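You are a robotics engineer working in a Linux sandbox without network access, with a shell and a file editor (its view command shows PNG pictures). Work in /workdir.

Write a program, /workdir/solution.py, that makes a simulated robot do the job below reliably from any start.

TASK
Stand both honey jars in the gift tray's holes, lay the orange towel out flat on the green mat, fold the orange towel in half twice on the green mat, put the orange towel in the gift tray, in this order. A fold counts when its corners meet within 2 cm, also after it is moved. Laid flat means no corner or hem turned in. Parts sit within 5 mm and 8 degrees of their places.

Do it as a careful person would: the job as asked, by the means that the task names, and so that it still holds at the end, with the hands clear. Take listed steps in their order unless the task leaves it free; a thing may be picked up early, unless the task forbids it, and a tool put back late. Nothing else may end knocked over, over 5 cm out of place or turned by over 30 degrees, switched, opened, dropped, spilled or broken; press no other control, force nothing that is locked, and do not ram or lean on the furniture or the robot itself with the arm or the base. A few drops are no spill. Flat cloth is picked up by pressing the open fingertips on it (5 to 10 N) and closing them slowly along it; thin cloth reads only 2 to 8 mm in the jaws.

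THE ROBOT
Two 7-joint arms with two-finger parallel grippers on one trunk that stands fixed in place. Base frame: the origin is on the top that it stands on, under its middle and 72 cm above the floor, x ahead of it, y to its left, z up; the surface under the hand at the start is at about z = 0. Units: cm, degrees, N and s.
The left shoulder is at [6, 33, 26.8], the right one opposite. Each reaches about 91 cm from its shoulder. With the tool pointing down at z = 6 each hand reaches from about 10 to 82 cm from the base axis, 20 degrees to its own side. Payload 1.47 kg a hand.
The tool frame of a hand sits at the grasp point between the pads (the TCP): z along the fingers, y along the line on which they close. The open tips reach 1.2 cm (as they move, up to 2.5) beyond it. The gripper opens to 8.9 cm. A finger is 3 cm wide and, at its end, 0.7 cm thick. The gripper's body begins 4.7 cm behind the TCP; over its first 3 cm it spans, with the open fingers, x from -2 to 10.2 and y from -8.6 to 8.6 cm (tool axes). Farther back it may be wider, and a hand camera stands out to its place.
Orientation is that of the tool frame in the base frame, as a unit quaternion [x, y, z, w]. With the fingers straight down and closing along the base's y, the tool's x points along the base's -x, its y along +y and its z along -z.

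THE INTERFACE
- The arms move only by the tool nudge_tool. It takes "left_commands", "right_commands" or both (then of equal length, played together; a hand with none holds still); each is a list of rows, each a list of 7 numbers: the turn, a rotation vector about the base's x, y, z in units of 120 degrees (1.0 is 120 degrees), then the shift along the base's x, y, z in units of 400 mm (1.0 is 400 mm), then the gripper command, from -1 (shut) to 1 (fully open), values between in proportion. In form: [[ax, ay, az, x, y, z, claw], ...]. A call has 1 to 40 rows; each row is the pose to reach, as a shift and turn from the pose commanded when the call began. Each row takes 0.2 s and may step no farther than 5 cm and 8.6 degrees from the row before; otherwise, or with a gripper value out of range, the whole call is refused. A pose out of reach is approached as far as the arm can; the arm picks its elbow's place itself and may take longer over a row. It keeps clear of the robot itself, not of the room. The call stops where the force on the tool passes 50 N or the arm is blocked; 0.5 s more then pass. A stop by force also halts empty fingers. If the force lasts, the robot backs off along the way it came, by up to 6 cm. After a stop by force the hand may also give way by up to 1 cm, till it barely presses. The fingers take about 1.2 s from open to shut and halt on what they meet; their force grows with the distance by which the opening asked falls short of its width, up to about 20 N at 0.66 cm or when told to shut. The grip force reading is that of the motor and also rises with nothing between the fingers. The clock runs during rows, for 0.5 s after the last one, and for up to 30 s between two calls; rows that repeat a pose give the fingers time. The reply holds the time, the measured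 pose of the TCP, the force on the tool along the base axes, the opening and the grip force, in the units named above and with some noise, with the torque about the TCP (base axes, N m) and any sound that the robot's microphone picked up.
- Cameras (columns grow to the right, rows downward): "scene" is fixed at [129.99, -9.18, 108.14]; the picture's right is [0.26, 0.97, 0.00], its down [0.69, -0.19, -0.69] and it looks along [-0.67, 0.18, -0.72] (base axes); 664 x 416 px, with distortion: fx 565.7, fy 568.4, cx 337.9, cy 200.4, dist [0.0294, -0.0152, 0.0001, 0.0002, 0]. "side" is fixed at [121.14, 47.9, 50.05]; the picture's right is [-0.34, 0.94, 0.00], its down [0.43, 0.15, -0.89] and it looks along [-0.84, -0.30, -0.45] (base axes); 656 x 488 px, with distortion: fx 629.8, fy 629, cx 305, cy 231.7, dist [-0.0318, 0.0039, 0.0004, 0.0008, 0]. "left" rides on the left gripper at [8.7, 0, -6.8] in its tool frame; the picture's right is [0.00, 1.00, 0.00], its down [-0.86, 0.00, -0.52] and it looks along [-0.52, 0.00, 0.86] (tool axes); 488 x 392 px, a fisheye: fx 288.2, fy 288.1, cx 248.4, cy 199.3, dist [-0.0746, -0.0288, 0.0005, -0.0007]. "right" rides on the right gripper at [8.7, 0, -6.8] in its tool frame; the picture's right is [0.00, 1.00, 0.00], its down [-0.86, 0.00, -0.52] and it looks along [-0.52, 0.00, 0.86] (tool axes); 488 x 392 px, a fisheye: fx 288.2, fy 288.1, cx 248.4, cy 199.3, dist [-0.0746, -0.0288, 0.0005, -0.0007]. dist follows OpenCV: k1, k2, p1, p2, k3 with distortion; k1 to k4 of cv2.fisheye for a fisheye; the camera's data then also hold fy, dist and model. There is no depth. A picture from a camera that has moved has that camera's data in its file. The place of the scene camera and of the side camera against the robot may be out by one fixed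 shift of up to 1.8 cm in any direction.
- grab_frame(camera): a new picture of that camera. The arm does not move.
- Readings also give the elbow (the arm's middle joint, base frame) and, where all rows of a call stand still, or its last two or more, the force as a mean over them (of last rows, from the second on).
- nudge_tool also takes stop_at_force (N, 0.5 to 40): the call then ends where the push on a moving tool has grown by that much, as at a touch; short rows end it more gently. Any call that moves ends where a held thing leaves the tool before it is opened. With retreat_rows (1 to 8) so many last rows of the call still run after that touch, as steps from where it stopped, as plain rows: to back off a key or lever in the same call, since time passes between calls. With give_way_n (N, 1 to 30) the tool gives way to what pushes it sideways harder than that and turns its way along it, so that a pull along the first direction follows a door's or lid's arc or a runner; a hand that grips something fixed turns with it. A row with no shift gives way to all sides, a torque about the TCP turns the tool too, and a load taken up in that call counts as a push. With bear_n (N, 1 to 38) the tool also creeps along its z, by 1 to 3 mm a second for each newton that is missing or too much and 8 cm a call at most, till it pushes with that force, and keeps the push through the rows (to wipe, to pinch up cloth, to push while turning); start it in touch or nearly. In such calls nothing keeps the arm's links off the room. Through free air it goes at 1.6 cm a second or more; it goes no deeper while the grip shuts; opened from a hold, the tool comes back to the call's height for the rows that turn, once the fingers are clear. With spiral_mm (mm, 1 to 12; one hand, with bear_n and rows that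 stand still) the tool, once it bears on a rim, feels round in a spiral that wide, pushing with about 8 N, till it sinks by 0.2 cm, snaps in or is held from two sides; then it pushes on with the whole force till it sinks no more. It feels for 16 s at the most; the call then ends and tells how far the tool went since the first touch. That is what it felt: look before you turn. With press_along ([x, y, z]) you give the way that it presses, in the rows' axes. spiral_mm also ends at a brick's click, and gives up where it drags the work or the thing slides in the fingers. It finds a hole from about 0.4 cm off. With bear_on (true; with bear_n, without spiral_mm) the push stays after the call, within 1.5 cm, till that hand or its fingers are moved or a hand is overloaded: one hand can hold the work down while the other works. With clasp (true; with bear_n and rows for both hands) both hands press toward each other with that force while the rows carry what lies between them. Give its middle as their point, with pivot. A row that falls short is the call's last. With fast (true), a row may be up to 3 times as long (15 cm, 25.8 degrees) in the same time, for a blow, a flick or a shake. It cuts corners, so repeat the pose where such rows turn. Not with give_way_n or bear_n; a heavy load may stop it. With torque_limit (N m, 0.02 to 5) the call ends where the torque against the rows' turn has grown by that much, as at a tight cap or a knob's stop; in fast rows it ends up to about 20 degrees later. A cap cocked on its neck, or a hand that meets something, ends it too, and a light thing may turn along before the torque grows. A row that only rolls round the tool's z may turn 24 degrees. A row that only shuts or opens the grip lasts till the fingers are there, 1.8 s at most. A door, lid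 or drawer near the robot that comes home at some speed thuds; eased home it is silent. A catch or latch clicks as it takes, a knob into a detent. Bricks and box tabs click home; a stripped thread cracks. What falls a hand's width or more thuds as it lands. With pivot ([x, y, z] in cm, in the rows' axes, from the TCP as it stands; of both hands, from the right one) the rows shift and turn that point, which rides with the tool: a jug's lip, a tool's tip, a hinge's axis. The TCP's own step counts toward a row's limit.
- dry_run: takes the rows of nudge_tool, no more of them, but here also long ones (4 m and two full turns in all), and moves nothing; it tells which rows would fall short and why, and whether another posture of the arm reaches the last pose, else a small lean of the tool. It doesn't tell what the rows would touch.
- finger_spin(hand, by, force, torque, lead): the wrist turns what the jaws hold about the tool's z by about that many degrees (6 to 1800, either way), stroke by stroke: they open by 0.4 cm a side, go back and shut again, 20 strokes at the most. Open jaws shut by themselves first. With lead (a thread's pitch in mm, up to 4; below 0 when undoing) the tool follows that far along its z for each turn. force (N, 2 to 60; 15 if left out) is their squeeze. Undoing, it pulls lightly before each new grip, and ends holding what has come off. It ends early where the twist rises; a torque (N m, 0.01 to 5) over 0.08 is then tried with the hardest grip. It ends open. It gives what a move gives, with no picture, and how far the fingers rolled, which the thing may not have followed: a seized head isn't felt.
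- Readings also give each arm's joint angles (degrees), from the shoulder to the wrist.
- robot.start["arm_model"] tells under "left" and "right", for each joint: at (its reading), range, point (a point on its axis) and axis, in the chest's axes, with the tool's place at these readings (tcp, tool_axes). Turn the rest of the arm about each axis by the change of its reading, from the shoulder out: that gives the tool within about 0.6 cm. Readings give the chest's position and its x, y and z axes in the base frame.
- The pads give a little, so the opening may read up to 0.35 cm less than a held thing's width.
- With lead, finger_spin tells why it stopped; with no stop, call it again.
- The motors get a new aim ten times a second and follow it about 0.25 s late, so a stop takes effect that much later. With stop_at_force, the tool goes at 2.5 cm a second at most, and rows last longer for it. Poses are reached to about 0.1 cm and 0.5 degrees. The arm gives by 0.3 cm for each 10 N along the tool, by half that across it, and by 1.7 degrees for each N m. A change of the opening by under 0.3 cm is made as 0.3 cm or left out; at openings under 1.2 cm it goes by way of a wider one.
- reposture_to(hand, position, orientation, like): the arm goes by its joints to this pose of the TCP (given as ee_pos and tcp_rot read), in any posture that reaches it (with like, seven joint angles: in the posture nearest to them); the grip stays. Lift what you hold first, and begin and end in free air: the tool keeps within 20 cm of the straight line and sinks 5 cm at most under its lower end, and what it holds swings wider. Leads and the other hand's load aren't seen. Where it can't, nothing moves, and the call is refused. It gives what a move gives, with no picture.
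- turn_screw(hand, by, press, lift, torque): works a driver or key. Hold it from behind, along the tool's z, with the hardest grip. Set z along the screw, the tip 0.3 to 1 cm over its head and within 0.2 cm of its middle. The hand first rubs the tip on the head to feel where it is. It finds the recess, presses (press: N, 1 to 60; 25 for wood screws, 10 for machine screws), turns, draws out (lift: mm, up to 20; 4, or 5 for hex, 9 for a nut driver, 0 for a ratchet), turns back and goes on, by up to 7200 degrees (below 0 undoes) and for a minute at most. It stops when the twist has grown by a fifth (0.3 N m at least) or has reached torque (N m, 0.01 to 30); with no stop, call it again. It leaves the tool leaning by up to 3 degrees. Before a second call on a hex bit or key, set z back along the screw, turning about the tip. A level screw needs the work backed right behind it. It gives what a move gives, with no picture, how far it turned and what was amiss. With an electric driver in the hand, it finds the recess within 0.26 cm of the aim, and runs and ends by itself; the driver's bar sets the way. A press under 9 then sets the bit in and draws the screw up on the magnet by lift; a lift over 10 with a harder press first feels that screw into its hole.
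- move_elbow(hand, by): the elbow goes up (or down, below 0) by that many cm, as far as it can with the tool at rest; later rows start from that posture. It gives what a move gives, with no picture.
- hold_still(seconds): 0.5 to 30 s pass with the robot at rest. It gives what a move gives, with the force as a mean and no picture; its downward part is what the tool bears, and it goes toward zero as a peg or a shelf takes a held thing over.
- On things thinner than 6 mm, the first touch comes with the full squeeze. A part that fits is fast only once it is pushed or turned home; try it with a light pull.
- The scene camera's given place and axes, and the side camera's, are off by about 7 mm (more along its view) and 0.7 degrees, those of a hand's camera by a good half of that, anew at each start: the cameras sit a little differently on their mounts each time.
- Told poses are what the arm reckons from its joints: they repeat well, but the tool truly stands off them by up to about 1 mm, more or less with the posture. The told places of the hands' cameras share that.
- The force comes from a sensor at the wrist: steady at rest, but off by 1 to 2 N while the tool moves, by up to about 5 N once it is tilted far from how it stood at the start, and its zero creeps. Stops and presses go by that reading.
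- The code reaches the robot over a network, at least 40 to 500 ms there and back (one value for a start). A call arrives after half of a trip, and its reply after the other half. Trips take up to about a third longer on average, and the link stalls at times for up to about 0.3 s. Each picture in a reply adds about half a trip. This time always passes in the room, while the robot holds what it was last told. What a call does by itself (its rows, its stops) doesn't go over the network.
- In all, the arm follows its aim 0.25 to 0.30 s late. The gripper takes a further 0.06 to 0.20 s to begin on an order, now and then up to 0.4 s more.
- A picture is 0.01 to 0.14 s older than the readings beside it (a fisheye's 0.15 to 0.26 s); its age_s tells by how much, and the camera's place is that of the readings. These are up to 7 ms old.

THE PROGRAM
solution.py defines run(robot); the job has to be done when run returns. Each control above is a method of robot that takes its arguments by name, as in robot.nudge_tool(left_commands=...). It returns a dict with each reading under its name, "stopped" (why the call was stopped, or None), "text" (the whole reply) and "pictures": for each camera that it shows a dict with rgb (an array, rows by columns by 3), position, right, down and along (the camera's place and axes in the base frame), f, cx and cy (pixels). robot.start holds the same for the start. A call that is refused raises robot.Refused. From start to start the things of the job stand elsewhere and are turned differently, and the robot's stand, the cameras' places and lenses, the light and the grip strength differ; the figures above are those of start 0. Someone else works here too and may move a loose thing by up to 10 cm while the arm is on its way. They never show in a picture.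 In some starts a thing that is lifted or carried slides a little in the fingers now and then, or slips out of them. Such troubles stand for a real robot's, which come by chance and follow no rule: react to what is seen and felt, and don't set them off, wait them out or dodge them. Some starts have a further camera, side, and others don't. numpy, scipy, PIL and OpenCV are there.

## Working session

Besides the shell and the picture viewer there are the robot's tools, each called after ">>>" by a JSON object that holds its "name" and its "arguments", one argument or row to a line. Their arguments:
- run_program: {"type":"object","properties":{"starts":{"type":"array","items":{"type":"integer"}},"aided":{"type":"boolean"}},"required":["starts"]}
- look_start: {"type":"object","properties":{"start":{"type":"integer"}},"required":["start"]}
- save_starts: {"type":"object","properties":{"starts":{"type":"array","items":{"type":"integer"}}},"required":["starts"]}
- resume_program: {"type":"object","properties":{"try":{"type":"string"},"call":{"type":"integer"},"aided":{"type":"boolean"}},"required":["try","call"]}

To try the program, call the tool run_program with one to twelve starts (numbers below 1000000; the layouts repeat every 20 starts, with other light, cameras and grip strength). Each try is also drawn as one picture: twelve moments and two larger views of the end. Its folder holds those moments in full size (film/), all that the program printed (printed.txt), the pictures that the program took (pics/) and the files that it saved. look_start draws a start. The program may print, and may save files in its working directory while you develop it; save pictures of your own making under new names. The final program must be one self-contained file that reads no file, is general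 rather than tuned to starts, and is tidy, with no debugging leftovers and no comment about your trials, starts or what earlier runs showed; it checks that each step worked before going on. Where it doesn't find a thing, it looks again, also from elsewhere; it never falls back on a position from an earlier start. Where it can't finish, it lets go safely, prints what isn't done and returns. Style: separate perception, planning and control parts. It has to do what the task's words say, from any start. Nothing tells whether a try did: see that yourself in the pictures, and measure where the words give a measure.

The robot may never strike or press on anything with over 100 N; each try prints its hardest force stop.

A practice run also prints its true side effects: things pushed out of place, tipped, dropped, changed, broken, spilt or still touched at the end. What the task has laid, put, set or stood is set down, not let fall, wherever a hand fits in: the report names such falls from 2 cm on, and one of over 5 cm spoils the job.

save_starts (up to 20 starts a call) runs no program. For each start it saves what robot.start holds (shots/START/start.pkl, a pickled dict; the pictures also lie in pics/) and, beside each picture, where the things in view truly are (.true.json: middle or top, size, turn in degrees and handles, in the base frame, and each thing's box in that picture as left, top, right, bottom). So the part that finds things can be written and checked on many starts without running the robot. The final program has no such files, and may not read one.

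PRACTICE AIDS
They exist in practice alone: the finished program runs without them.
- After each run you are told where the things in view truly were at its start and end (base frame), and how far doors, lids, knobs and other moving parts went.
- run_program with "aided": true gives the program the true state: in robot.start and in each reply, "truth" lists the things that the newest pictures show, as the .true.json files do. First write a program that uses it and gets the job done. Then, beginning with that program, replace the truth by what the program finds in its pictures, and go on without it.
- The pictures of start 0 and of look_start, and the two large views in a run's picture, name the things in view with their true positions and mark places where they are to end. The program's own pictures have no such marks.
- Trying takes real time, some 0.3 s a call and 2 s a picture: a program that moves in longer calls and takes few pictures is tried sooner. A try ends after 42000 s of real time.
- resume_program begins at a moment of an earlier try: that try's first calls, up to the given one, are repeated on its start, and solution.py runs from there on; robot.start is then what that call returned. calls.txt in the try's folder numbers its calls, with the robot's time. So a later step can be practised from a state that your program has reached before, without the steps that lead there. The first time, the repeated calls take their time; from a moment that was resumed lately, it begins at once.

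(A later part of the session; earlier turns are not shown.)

```bash
cd /workdir && wc -l src/*.py && cat src/a_head.py src/b_perception.py
```

```text
   58 src/a_head.py
  516 src/b_perception.py
  297 src/c_planning.py
  263 src/d_control.py
  563 src/e_job.py
 1697 total
"""Stand the honey jars in the gift tray, spread the towel on the mat, fold it twice and put it in the tray.

Lengths are in cm, angles in degrees, forces in N, all in the robot's base frame.
"""
from contextlib import suppress
from dataclasses import dataclass, replace
from itertools import product

import cv2
import numpy as np
from scipy.optimize import differential_evolution, least_squares
from scipy.spatial.transform import Rotation

cv2.setNumThreads(1)

HANDS = ('left', 'right')
SHOULDER = {'left': np.array([6., 33.]), 'right': np.array([6., -33.])}
FEET, FOOT_RADIUS = (*SHOULDER.values(), np.zeros(2)), 6.3
CAMERA_IN_TOOL = (8.7, 0., -6.8)
WRIST_TO_TOOL, FULL_GAP = 25.8, 8.9

MAT_SIZE = 46., 51.
JAR_RADIUS, JAR_HEIGHT, LID_RADIUS = 2.6, 7.6, 2.52
JAR_GRIP, JAR_GAP = 6.3, 7.
TRAY_SIZE, TRAY_RIM, TRAY_FLOOR = np.array([36., 21.8]), 3.6, .5
HOLES, HOLE_RADIUS, HOLE_RIM = ((-14.2, -7.), (-14.2, 7.)), 2.78, 2.5
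COMPARTMENT, COMPARTMENT_SIZE = (3.5, 0.), np.array([27.5, 20.4])
TOWEL_LENGTH, TOWEL_WIDTH = 43., 31.5
TOWEL_SIZE = np.array([TOWEL_WIDTH, TOWEL_LENGTH])
PACKET_SIZE = np.array([TOWEL_LENGTH, TOWEL_WIDTH]) / 2
STRIPE_PITCH, ORANGE, BEST_SKEW = 4.85, .38, .65
ONE_LAYER = .125
ATTEMPTS, PATIENCE = 30, 3000.


class Setback(Exception):
    """A step did not come out as planned."""


def unit(v):
    return np.asarray(v, float) / (np.linalg.norm(v, axis=-1, keepdims=True) + 1e-9)


def heading(angle):
    return np.array([np.cos(np.radians(angle)), np.sin(np.radians(angle))])


def bearing(v):
    return float(np.degrees(np.arctan2(v[1], v[0])))


def normal(v):
    return np.array([-v[1], v[0]])


def nearest_turn(angle, wanted, period=180.):
    """The angle, changed by whole periods, that comes closest to the wanted one."""
    return angle + period * round((wanted - angle) / period)


# --------------------------------------------------------------- perception

@dataclass
class Rectangle:
    """A rectangle on the table; one of cloth may be out of square by its skew."""
    middle: np.ndarray
    turn: float
    size: np.ndarray
    skew: float = 0.

    def axes(self):
        return np.array([heading(self.turn), heading(self.turn + 90 + self.skew)])

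    def local(self, xy):
        return (xy - self.middle) @ np.linalg.inv(self.axes())

    def place(self, x, y):
        return self.middle + np.array([x, y]) @ self.axes()

    def outside(self, xy):
        """How far points lie beyond the nearest side; below zero inside."""
        return (np.abs(self.local(xy)) - self.size / 2).max(-1)

    def corners(self):
        return np.array([self.place(*(self.size / 2 * s)) for s in ((-1, -1), (1, -1), (1, 1), (-1, 1))])

    def has_size(self, size, tolerance):
        return np.all(np.abs(self.size - size) < tolerance)

    def crosswise(self):
        """The same rectangle with its own x where its y was."""
        return Rectangle(self.middle, self.turn + 90. + self.skew, self.size[::-1], -self.skew)

    @staticmethod
    def around(points):
        middle, size, turn = cv2.minAreaRect(np.float32(points))
        upright = nearest_turn(turn, 0., 90.)
        return Rectangle(np.array(middle), upright, np.array(size[::-1] if round((upright - turn) / 90) % 2 else size))


class View:
    """A picture of a hand's fisheye camera, taken with open fingers; mount corrects the camera's told place."""

    def __init__(self, picture, mount=np.zeros(6)):
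        self.picture = picture
        told = np.array([picture['right'], picture['down'], picture['along']], float)
        self.origin = np.array(picture['position'], float) + mount[:3] @ told
        self.axes = Rotation.from_rotvec(mount[3:], degrees=True).as_matrix() @ told
        self.focus = np.array([picture['f'], picture['fy']])
        self.centre = np.array([picture['cx'], picture['cy']])

    def bend(self, angle):
        return angle * np.polyval([*self.picture['dist'][3::-1], 1.], angle ** 2)

    def pixels(self, points):
        d = (points - self.origin) @ self.axes.T
        off = np.linalg.norm(d[..., :2], axis=-1, keepdims=True) + 1e-9
        return self.centre + self.focus * d[..., :2] / off * self.bend(np.minimum(np.arctan2(off, d[..., 2:]), 1.2))

    def on_level(self, pixels, z=0.):
        d = (pixels - self.centre) / self.focus
        off = np.linalg.norm(d, axis=-1, keepdims=True) + 1e-9
        angles = np.linspace(0, 1.2, 240)
        rays = np.concatenate([d / off * np.tan(np.interp(off, self.bend(angles), angles)), np.ones_like(off)], -1)
        rays = rays @ self.axes
        return self.origin[:2] + rays[..., :2] * (z - self.origin[2]) / np.minimum(rays[..., 2:], -1e-3)

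    def shows(self, pixels):
        """Whether the pixels lie in the picture and clear of the hand's own fingers and body."""
        across, down = np.moveaxis(pixels - self.centre, -1, 0)
        framed = ((pixels > 2) & (pixels < np.array(self.picture['rgb'].shape[1::-1]) - 3)).all(-1)
        return framed & (np.hypot(across, down) < 245) & (down < 142) & ((down < 36) | (np.abs(across) < 72))


class Plan:
    """A view redrawn as seen from straight above, true to scale for what lies at the height z."""

    def __init__(self, view, middle, reach, z=0., cell=.15):
        steps = np.arange(-reach, reach, cell)
        self.cell, self.z, self.first = cell, z, np.asarray(middle) - reach
        self.xy = np.stack(np.meshgrid(steps, steps), -1) + middle
        pixels = view.pixels(np.dstack([self.xy, np.full(self.xy.shape[:2], z)]))
        self.seen = view.shows(pixels)
        self.rgb = cv2.remap(np.float32(view.picture['rgb']), np.float32(pixels), None, cv2.INTER_LINEAR)

    def disc(self, width):
        return cv2.getStructuringElement(cv2.MORPH_ELLIPSE, (int(width / self.cell) | 1,) * 2)

    def morph(self, mask, how, width):
        return cv2.morphologyEx(np.uint8(mask), how, self.disc(width)) > 0

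    def blur(self, image, width):
        return cv2.GaussianBlur(np.float32(image), (0, 0), width / self.cell)


def largest_outline(mask):
    outlines = cv2.findContours(np.uint8(mask), cv2.RETR_EXTERNAL, cv2.CHAIN_APPROX_NONE)[0]
    return max(outlines, key=cv2.contourArea)[:, 0].astype(float) if outlines else np.zeros((0, 2))


def is_green(rgb, white=1.03):
    """white is the ratio of green to red that white things have in this light."""
    red, green, blue = np.moveaxis(np.float32(rgb), -1, 0)
    return (green > 1.2 * white * red + 3) & (green > 1.02 * blue + 2)


def warmth(rgb):
    """Near 0 for white and grey, about 0.25 for pale wood, over 0.5 for orange and gold."""
    return (rgb[..., 0] - rgb[..., 2]) / (rgb[..., 0] + rgb[..., 2] + 10.)


def is_orange(rgb, least=ORANGE):
    return (warmth(rgb) > least) & (rgb[..., 0] > 1.25 * rgb[..., 1])


def snap_to_edge(rgb, pixels):
    """Moves pixels near an edge of the mat's green to the steepest place of that edge."""
    red = cv2.GaussianBlur(np.float32(rgb[..., 0]), (0, 0), .9)
    slope = np.dstack([cv2.Sobel(red, cv2.CV_32F, 1, 0), cv2.Sobel(red, cv2.CV_32F, 0, 1)])
    offsets = np.linspace(-2.5, 2.5, 11)
    for _ in range(2):
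        across = cv2.remap(slope, np.float32(pixels[None]), None, cv2.INTER_LINEAR)[0]
        across /= np.linalg.norm(across, axis=1, keepdims=True) + 1e-6
        samples = cv2.remap(slope, np.float32(pixels + offsets[:, None, None] * across), None, cv2.INTER_LINEAR)
        weight = np.maximum((samples * across).sum(-1), 0) ** 3 + 1e-6
        pixels = pixels + (offsets @ weight / weight.sum(0))[:, None] * across
    return pixels


def mat_edge(view):
    """Pixels on the outline of the green area."""
    pixels = largest_outline(is_green(cv2.GaussianBlur(view.picture['rgb'], (0, 0), .8)))[::4]
    pixels = pixels[view.shows(pixels)]
    return snap_to_edge(view.picture['rgb'], pixels) if len(pixels) else pixels


def mat_points(view):
    return view.on_level(mat_edge(view))


def rough_mat(view):
    points = mat_points(view)
    return Rectangle.around(points) if len(points) > 60 else None


def fit_mat(pictures, mat):
    """Fits the mat's sides and the cameras' mounts to one another; pictures is a list of (hand, picture)."""
    edges = [mat_edge(View(picture)) for _, picture in pictures]

    def unpack(p):
        return Rectangle(p[:2], p[2], p[3:5]), dict(zip(HANDS, p[5:].reshape(2, 6)))

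    def misfit(p):
        sides, mounts = unpack(p)
        return [sides.outside(View(picture, mounts[hand]).on_level(edge))
                for (hand, picture), edge in zip(pictures, edges)]

    p = np.r_[mat.middle, mat.turn, mat.size, np.zeros(12)]
    size = np.sort(MAT_SIZE)[np.argsort(mat.size)]
    for slack in (3., 1., .5, .25):
        p = least_squares(lambda q: np.r_[slack * np.tanh(np.concatenate(misfit(q)) / slack), 6. * (q[3:5] - size), 1.5 * q[5:]],
                          p, max_nfev=12).x
    return unpack(p)


def find_brink(view, mat):
    """The x at which the table ends, beyond the mat."""
    first = mat.middle[0] + mat.size[0] / 2 + .7
    plan = Plan(view, (first + 6., mat.middle[1]), 6., cell=.1)
    steps = np.linalg.norm(np.diff(np.median(plan.blur(plan.rgb, .2), axis=0), axis=0), axis=1)
    return first + plan.cell * (steps.argmax() + .5)


def edge_directions(plan):
    """For each cell twice the direction of its edge, as a complex number of size 1 where the edge is clear."""
    shades = np.log(plan.blur(plan.rgb, plan.cell) + 8)
    slope = cv2.Sobel(shades, cv2.CV_32F, 1, 0) + 1j * cv2.Sobel(shades, cv2.CV_32F, 0, 1)
    edges = (slope ** 2).sum(-1)
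    return edges / (np.abs(edges) + .05) * plan.seen


def ring(radius, middle=(0., 0.)):
    """A drawing of a circle: its points and their normals as complex numbers."""
    spokes = np.exp(2j * np.pi * np.arange(0, 1, .01 / radius))
    return complex(*middle) + radius * spokes, spokes


def frame(size, middle=(0., 0.)):
    corners = Rectangle(np.array(middle), 0., np.array(size)).corners() @ [1, 1j]
    sides = [np.linspace(a, b, int(8 * abs(b - a))) for a, b in zip(corners, np.roll(corners, -1))]
    return np.concatenate(sides), np.concatenate([np.full(len(s), 1j * np.exp(1j * np.angle(s[1] - s[0]))) for s in sides])


def match(plan, edges, points, normals):
    """How well a drawing fits the edges at each cell, from -1 to 1."""
    half = int(np.abs(np.r_[points.real, points.imag]).max() / plan.cell) + 4
    stencil = np.zeros((2 * half + 1,) * 2, complex)
    cells = np.int32(np.round([points.imag / plan.cell, points.real / plan.cell])) + half
    np.add.at(stencil, tuple(cells), normals ** 2 / len(points))
    return sum(cv2.filter2D(np.float32(part(edges)), -1, plan.blur(part(stencil), .9 * plan.cell),
                            borderType=cv2.BORDER_CONSTANT) for part in (np.real, np.imag))


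def best_fit(plan, fit, step):
    """The highest score that fit(turn) gives to any cell, with its place and turn."""
    def best_of(turns):
        scores = ((fit(turn), turn) for turn in turns)
        score, turn = max(scores, key=lambda pair: pair[0].max())
        return score.max(), plan.xy[np.unravel_index(score.argmax(), score.shape)], turn

    return best_of(best_of(range(-180, 180, step))[2] + step * np.linspace(-.6, .6, 11))


def circles(plan, radius, least):
    """Middles of round edges of about that radius and how clear they are, the clearest first."""
    edges = edge_directions(plan)
    score = np.max([match(plan, edges, *ring(radius + more)) for more in (-.12, 0., .12)], axis=0)
    peaks = np.argwhere((score > least) & (score >= cv2.dilate(score, plan.disc(4 * radius))))
    found = []
    for row, column in sorted(peaks, key=lambda peak: -score[tuple(peak)]):
        top = np.s_[max(row - 3, 0):row + 4, max(column - 3, 0):column + 4]
        weight = np.maximum(score[top] - .85 * score[row, column], 0)
        found.append((np.tensordot(weight, plan.xy[top], 2) / weight.sum(), score[row, column]))
    return found


def find_tray(view):
    """The tray by its rim and its holes, which lie at its own minus x end; None if it isn't seen well."""
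    plan = Plan(view, view.origin[:2], 45., TRAY_RIM - .3, .35)
    edges = edge_directions(plan)
    parts = [frame(TRAY_SIZE)] + [ring(HOLE_RADIUS, hole) for hole in HOLES]
    points, normals = (np.concatenate(part) for part in zip(*parts))

    def fit(turn):
        spin = np.exp(1j * np.radians(turn))
        return match(plan, edges, points * spin, normals * spin)

    score, middle, turn = best_fit(plan, fit, 4)
    tray = Rectangle(middle, turn, TRAY_SIZE)
    wooden = np.mean(warmth(plan.rgb[plan.seen & (tray.outside(plan.xy) < 0)]) > .03) > .7
    return tray if score > .5 and wooden else None


def find_compartment(view, rough):
    """The tray's compartment by the edges of its floor and of its rim, from close above."""
    spin, score = np.exp(1j * np.radians(rough.turn)), 0.
    for z, wall in ((TRAY_FLOOR, 0.), (TRAY_RIM, 0.), (TRAY_RIM, .8)):
        plan = Plan(view, rough.middle, 20., z)
        score += match(plan, edge_directions(plan), *(part * spin for part in frame(COMPARTMENT_SIZE + 2 * wall))) / 3
    if score.max() < .45:
        raise Setback('the tray is not where it was')
    return replace(rough, middle=plan.xy[np.unravel_index(score.argmax(), score.shape)])


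def find_hole(view, near):
    found = circles(Plan(view, near, 5., HOLE_RIM, .1), HOLE_RADIUS, .52)
    return next((hole for hole, _ in found if np.linalg.norm(hole - near) < 1.2), None)


def find_lids(view, near, reach, z=JAR_HEIGHT):
    """Middles of golden lids at the height z. One that is pale with glare has to be the clearer in outline."""
    plan = Plan(view, near, reach, z, .1 if reach < 16 else .15)
    lids = []
    for middle, clarity in circles(plan, LID_RADIUS, .42):
        red, green, blue = plan.blur(plan.rgb, .15)[np.linalg.norm(plan.xy - middle, axis=-1) < .8 * LID_RADIUS].T + 1
        yellowness, redness = np.median(green / blue), np.median(red / green)
        if (yellowness > 1.08 and .85 < redness < 1.38 and np.std(red / green) < .11
                and clarity > np.interp(yellowness / redness ** 1.5, [1., 1.2, 1.65], [.78, .66, .42])):
            lids.append(middle)
    return lids


def find_standing_jars(views, near, reach):
    """Where all the views agree that a lid is at the height of a standing jar's."""
    lids = (find_lids(view, near, reach + 3., JAR_HEIGHT + TRAY_FLOOR / 2) for view in views)
    return [np.mean(same, axis=0) for same in product(*lids) if np.ptp(same, axis=0).max() < .9]


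def honey_and_gold(plan):
    """How much each cell looks like honey and like a lid, from 0 to 1."""
    warm, red = plan.seen * warmth(plan.rgb), plan.rgb[..., 0] + 1.
    yellow = np.interp(plan.rgb[..., 1] / red, [.68, .84], [0., 1.])
    bright = np.interp(red / np.percentile(red, 80), [.4, .6], [0., 1.])
    return np.interp(warm, [.42, .66], [0., 1.]) * (1 - yellow) * bright, np.interp(warm, [.25, .47], [0., 1.]) * yellow


def jar_drawing(lid_first):
    """Starts and ends of strokes along a jar's edges, spots on its honey and spots on its lid.

    z is the jar's axis and x faces the viewer, who sees either its lid or its base.
    """
    def circle(angles, heights, radius):
        return np.array([[*(radius * heading(angle)), z] for angle in angles for z in heights])

    def edges(by):
        front, whole = np.arange(-85, 90, 17) + 10 * by, np.arange(0, 360, 12) + 10 * by
        return np.r_[circle(whole if lid_first else front, [3.8], LID_RADIUS), circle(front, [2.6], LID_RADIUS),
                     circle(front, [1.8], 2.35), circle(front if lid_first else whole, [-3.5], 2.35),
                     circle((-85, 85), np.linspace(-3.2, 1.5, 12) + by, 2.4)]

    face, flank = np.arange(0, 360, 45), np.linspace(-60, 60, 8)
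    honey = circle(flank, [-2.], 2.4) if lid_first else circle(face, [-3.5], 1.6)
    lid = circle(face, [3.8], 1.6) if lid_first else circle(flank, [3.4], LID_RADIUS)
    return edges(-.1), edges(.1), np.r_[honey, circle(flank, (-3., 0.), 2.4)], np.r_[lid, circle(flank, [3.2], LID_RADIUS)]


def fit_jar(views, near, reach, standing):
    """The middle of a jar that rests any way up near that place, and its axis toward the lid; or None."""
    plans = [Plan(view, near, reach + 10., 4.5, .14) for view in views]
    cues = [plan.blur(np.dstack([edges.real, edges.imag, *honey_and_gold(plan)]), .2)
            for plan, edges in zip(plans, map(edge_directions, plans))]
    drawings = np.array([np.concatenate(jar_drawing(lid_first)) for lid_first in (False, True)])
    parts = np.cumsum([len(part) for part in jar_drawing(True)])[:-1]

    def score(view, plan, cue, middle, axis):
        sight = view.origin - middle
        side, points = unit(np.cross(axis, sight)), drawings[np.int8((sight * axis).sum(1) > 0)]
        rays = points @ np.stack([np.cross(side, axis), side, axis], 1) - sight[:, None]
        xy = view.origin[:2] + rays[..., :2] * (plan.z - view.origin[2]) / rays[..., 2:]
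        seen = cv2.remap(cue, np.float32((xy - plan.first) / plan.cell), None, cv2.INTER_LINEAR)
        starts, ends, honey, lid = np.split(np.dstack([seen, xy]), parts, 1)
        edges = -(starts[..., :2] @ [1, 1j] * (unit((ends - starts)[..., 4:]) @ [1, -1j]) ** 2).real
        return edges.mean(1) + .7 * np.sqrt(honey[..., 2].mean(1) * lid[..., 3].mean(1))

    def misfit(p):
        middle, axis = p[:3].T, unit(p[3:].T)
        taken = sum(np.linalg.norm(middle[:, :2] - jar, axis=1) < 4.5 for jar in standing)
        sunk = JAR_HEIGHT / 2 * np.abs(axis[:, 2]) + JAR_RADIUS * np.hypot(*axis[:, :2].T) > middle[:, 2] + .7
        return taken + sunk - np.mean([score(*each, middle, axis) for each in zip(views, plans, cues)], axis=0)

    bounds = [*zip(near - reach, near + reach), (2.2, 7.8), (-1., 1.), (-1., 1.), (-1., 1.)]
    best = min((differential_evolution(misfit, bounds, maxiter=70, popsize=40, seed=seed, polish=False,
                                       updating='deferred', vectorized=True) for seed in range(len(views))),
               key=lambda fit: fit.fun)
    return (best.x[:3], unit(best.x[3:])) if best.fun < -.65 else None


def find_stray_jars(view, standing):
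    """Roughly where jars seem to rest, any way up, apart from the standing ones."""
    plan = Plan(view, view.origin[:2], 36., JAR_HEIGHT / 2, .25)
    density = plan.blur(sum(honey_and_gold(plan)), 1.5)
    for jar in standing:
        density[np.linalg.norm(plan.xy - view.on_level(view.pixels(np.r_[jar, JAR_GRIP]), plan.z), axis=-1) < 4.5] = 0.
    peaks = (density > .2) & (density >= cv2.dilate(density, plan.disc(7.)))
    fits = (fit_jar([view], near, 3., standing) for near in plan.xy[peaks][np.argsort(-density[peaks])][:4])
    return [fit[0][:2] for fit in fits if fit]


def find_heap(view, mat, tray):
    """The place where orange stripes lie thickest on the table, or None."""
    plan = Plan(view, view.origin[:2], 45., 2., .25)
    warm = warmth(plan.blur(plan.rgb, .2))
    pale_or_green = (warm < .22) & (plan.rgb.max(-1) > 45) & plan.seen
    table = plan.morph(plan.morph(pale_or_green, cv2.MORPH_OPEN, .8), cv2.MORPH_CLOSE, 5.)
    stripes = is_orange(plan.rgb) & table & plan.seen & (tray.outside(plan.xy) > 2.5) & (mat.outside(plan.xy) < 30)
    density = plan.blur(stripes, 3.)
    return plan.xy[np.unravel_index(density.argmax(), density.shape)] if density.max() > .08 else None


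def clear_of_robot(xy):
    return np.min([np.linalg.norm(xy - foot, axis=-1) for foot in FEET], axis=0) - FOOT_RADIUS


def stripe_bearing(view, xy):
    """The bearing of the towel's stripes round that place, from -90 to 90; they run along its long hems."""
    return np.degrees(np.angle(-edge_directions(Plan(view, xy, 3.5, 1.)).sum())) / 2


def stripe_phase(points, warmths, xy, across):
    """Where the stripes lie round xy, from the warmths of the cloth at those points, as a complex number."""
    depth, along = np.moveaxis((points - xy) @ np.c_[across, normal(across)], -1, 0)
    window = (np.abs(depth) < STRIPE_PITCH / 2) & (np.abs(along) < 1.2)
    if not window.any():
        raise Setback('the towel is out of shape')
    return (warmths[window] - warmths[window].mean()) @ np.exp(2j * np.pi * depth[window] / STRIPE_PITCH)


def finger_offset(view, tips, cloth, across):
    """How far open fingertips, just over the cloth, truly stand from their told place, across the stripes."""
    plan = Plan(view, tips[:2], 4., tips[2], .04)
    strip = Rectangle(tips[:2] - .35 * normal(across), bearing(across), np.array([7.2, .7])).outside(plan.xy) < 0
    black, lit = np.percentile(plan.rgb[strip].max(-1), [3, 50])
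    between = plan.xy[strip & (plan.rgb.max(-1) >= .6 * black + .4 * lit)].mean(0)
    plan = Plan(view, between, 4., .4, .04)
    seen = stripe_phase(plan.xy, warmth(plan.rgb), between, across)
    return np.angle(stripe_phase(cloth.inside, cloth.warmth, tips[:2], across) * seen.conj()) / (2 * np.pi) * STRIPE_PITCH


class Silhouette:
    """The outline of the towel, from the cells of a plan that it covers; edge is the part that is seen sharply."""

    def __init__(self, plan, cloth, sharp):
        cells = largest_outline(cloth).astype(int)
        self.outline = plan.first + plan.cell * cells
        self.inside, self.warmth = plan.xy[cloth], warmth(plan.rgb[cloth])
        self.edge = self.outline[sharp[cells[:, 1], cells[:, 0]]]
        if len(self.edge) < 80 or np.mean(self.warmth > ORANGE) < .1:
            raise Setback('the towel is not where it should be')

    def tip(self, direction):
        """The point that sticks out farthest in that direction, and the way from it into the cloth."""
        tip = self.outline[np.argmax(self.outline @ direction)]
        return tip, unit(self.inside[np.linalg.norm(self.inside - tip, axis=1) < 4.5].mean(0) - tip)

    def rectangle(self, size):
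        """The rectangle of about that size that fits the edge best."""
        rough = Rectangle.around(self.outline)

        def unpack(p):
            return Rectangle(p[:2], p[2], p[3:5], p[5])

        def misfit(p):
            return np.r_[unpack(p).outside(self.edge), .7 * (p[3:5] - size), .1 * p[5]]

        return unpack(least_squares(misfit, np.r_[rough.middle, rough.turn, rough.size, 0.], loss='soft_l1', f_scale=.2).x)

    def disregard(self, xy, reach):
        self.edge = self.edge[np.linalg.norm(self.edge - xy, axis=1) > reach]

    def covers(self, xy):
        return cv2.pointPolygonTest(np.float32(self.outline), xy.tolist(), True) > .3

    def missing(self, corner):
        return np.linalg.norm(self.outline - corner, axis=1).min()

    def flaw(self, sheet):
        """How far the towel's edge strays from the rectangle at most."""
        return np.abs(sheet.outside(self.edge)).max()

    def sides(self, sheet, end):
        """How far the towel reaches to the right and to the left of the sheet's middle line, at its end -1 or 1."""
        x, y = sheet.local(self.edge).T
        y = y[np.abs(x - end * (sheet.size[0] / 2 - 2.5)) < 3.]
        return np.array([-y.min(initial=0.), y.max(initial=0.)])

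    def stripe_phase(self, xy, inward):
        """Where the top layer's stripes lie, going inward from that point of a long hem."""
        return stripe_phase(self.inside, self.warmth, xy + STRIPE_PITCH * inward, inward)

    def shortfall(self, packet, end, hem_phase):
        """How far a packet's top or bottom layer ends short of its open side, at its end -1 or 1.

        The top layer shows it by its stripes. The bottom one is as long as what the top one leaves of the width.
        """
        sides = self.sides(packet, end)
        phase = self.stripe_phase(packet.place(end * (packet.size[0] / 2 - 2.), -sides[0]), packet.axes()[1])
        top = (np.angle(phase / hem_phase, deg=True) / 360 * STRIPE_PITCH + 1.) % STRIPE_PITCH - 1.
        return top, 2 * sides.sum() - top - TOWEL_WIDTH


def towel_on_mat(view, mat, brink, z=.3):
    """The towel's silhouette: on the mat what isn't green, beside it what is striped."""
    plan = Plan(view, mat.middle, 32., z)
    rgb = plan.blur(plan.rgb, .12)
    clear = plan.seen & (clear_of_robot(plan.xy) > .8) & (plan.xy[..., 0] > SHOULDER['left'][0] + 2.)
    field = clear & (mat.outside(plan.xy) < -.5)
    beside = clear & ~field & (plan.xy < [brink - .5, mat.middle[1] + 20.]).all(-1) & (plan.xy[..., 0] > 15.)
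    red, green, _ = np.r_[rgb[field & ~is_green(rgb) & ~is_orange(rgb)], np.ones((1, 3))].T
    cloth = plan.morph(field & ~is_green(rgb, np.median(green / (red + .01))), cv2.MORPH_OPEN, .7)
    cloth &= plan.morph(plan.morph(cloth, cv2.MORPH_OPEN, 1.7), cv2.MORPH_DILATE, 3.5)
    stripes = plan.morph(beside & is_orange(rgb, .7 * ORANGE), cv2.MORPH_OPEN, .4)
    cloth |= beside & plan.morph(cloth | stripes, cv2.MORPH_CLOSE, 8.)
    towel = Silhouette(plan, cloth, plan.morph(field, cv2.MORPH_ERODE, .5))
    pixels = view.pixels(np.c_[towel.edge, np.full(len(towel.edge), z)])
    towel.edge = view.on_level(snap_to_edge(view.picture['rgb'], pixels), z)
    return towel


def towel_in_tray(view, compartment, empty):
    """The towel's silhouette: what is paler or redder than the floor; empty is the view and compartment without it."""
    plan, bare = (Plan(each, place.middle, 19., TRAY_FLOOR + .6) for each, place in ((view, compartment), empty))
    tints, wood = (np.log(plan.blur(rgb, .12) + 8.) @ [[-1, 1], [0, -1], [1, 0]] for rgb in (plan.rgb, bare.rgb))
    floor = plan.seen & bare.seen & (compartment.outside(plan.xy) < -.2)
    tints -= np.maximum(wood, np.median(wood[floor], axis=0))
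    cloth = floor & (tints > np.maximum(np.percentile(tints[floor], 91, axis=0) * [.3, .48], .05)).any(-1)
    for gap, sliver in ((.7, .7), (1.8, .9)):
        cloth = plan.morph(plan.morph(cloth, cv2.MORPH_CLOSE, gap), cv2.MORPH_OPEN, sliver)
    return Silhouette(plan, cloth, floor)


def heap_in_tray(view, compartment):
    """A place near the compartment's middle where the towel's stripes show."""
    plan = Plan(view, compartment.middle, 7., TRAY_FLOOR + 1.)
    warm = warmth(plan.blur(plan.rgb, .2))
    striped = plan.blur(np.abs(warm - plan.blur(warm, 2.)), 2.) * (np.abs(plan.xy - compartment.middle).max(-1) < 3.)
    if striped.max() < .05:
        raise Setback('the towel is nowhere to be seen')
    return plan.xy[striped > .7 * striped.max()].mean(0)


def bent_corners(cloth, sheet, mat, tolerance):
    """The sheet's corners that the towel doesn't reach. Beside the mat its white margin doesn't show."""
    return [corner for corner in sheet.corners() if clear_of_robot(corner) > 6.
            and cloth.missing(corner) > tolerance * np.interp(mat.outside(corner), [-1., .3], [1., 2.5])]


def hems_meet(cloth, folded):
    """Whether the layers of a towel folded once cover one another: else it is longer, or wider at its open end."""
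    length = max(cloth.sides(folded.crosswise(), end).sum() for end in (-1, 1))
    return (cloth.flaw(folded) < 1.3 and folded.has_size((TOWEL_LENGTH / 2, TOWEL_WIDTH), 1.)
            and 2 * length < TOWEL_LENGTH + 1.5 and cloth.sides(folded, 1).sum() < TOWEL_WIDTH + 1.6)


def parting(cloth, packet, hem_phase):
    """About how far apart a packet's corners lie: a layer may end short of the open side, and stick out of the outline."""
    shortfall = np.max([cloth.shortfall(packet, end, hem_phase) for end in (-1, 1)])
    return np.hypot(shortfall, 1.5 * cloth.flaw(packet))


def corner_height(view, cloth, packet):
    """How high the packet's open corner stands, by how much of the mat behind it is hidden in a low view."""
    sight = packet.corners()[0] - view.origin[:2]
    hidden = ((cloth.edge - view.origin[:2]) @ unit(sight)).max()
    return view.origin[2] * (1 - (np.linalg.norm(sight) - .5) / hidden)
```

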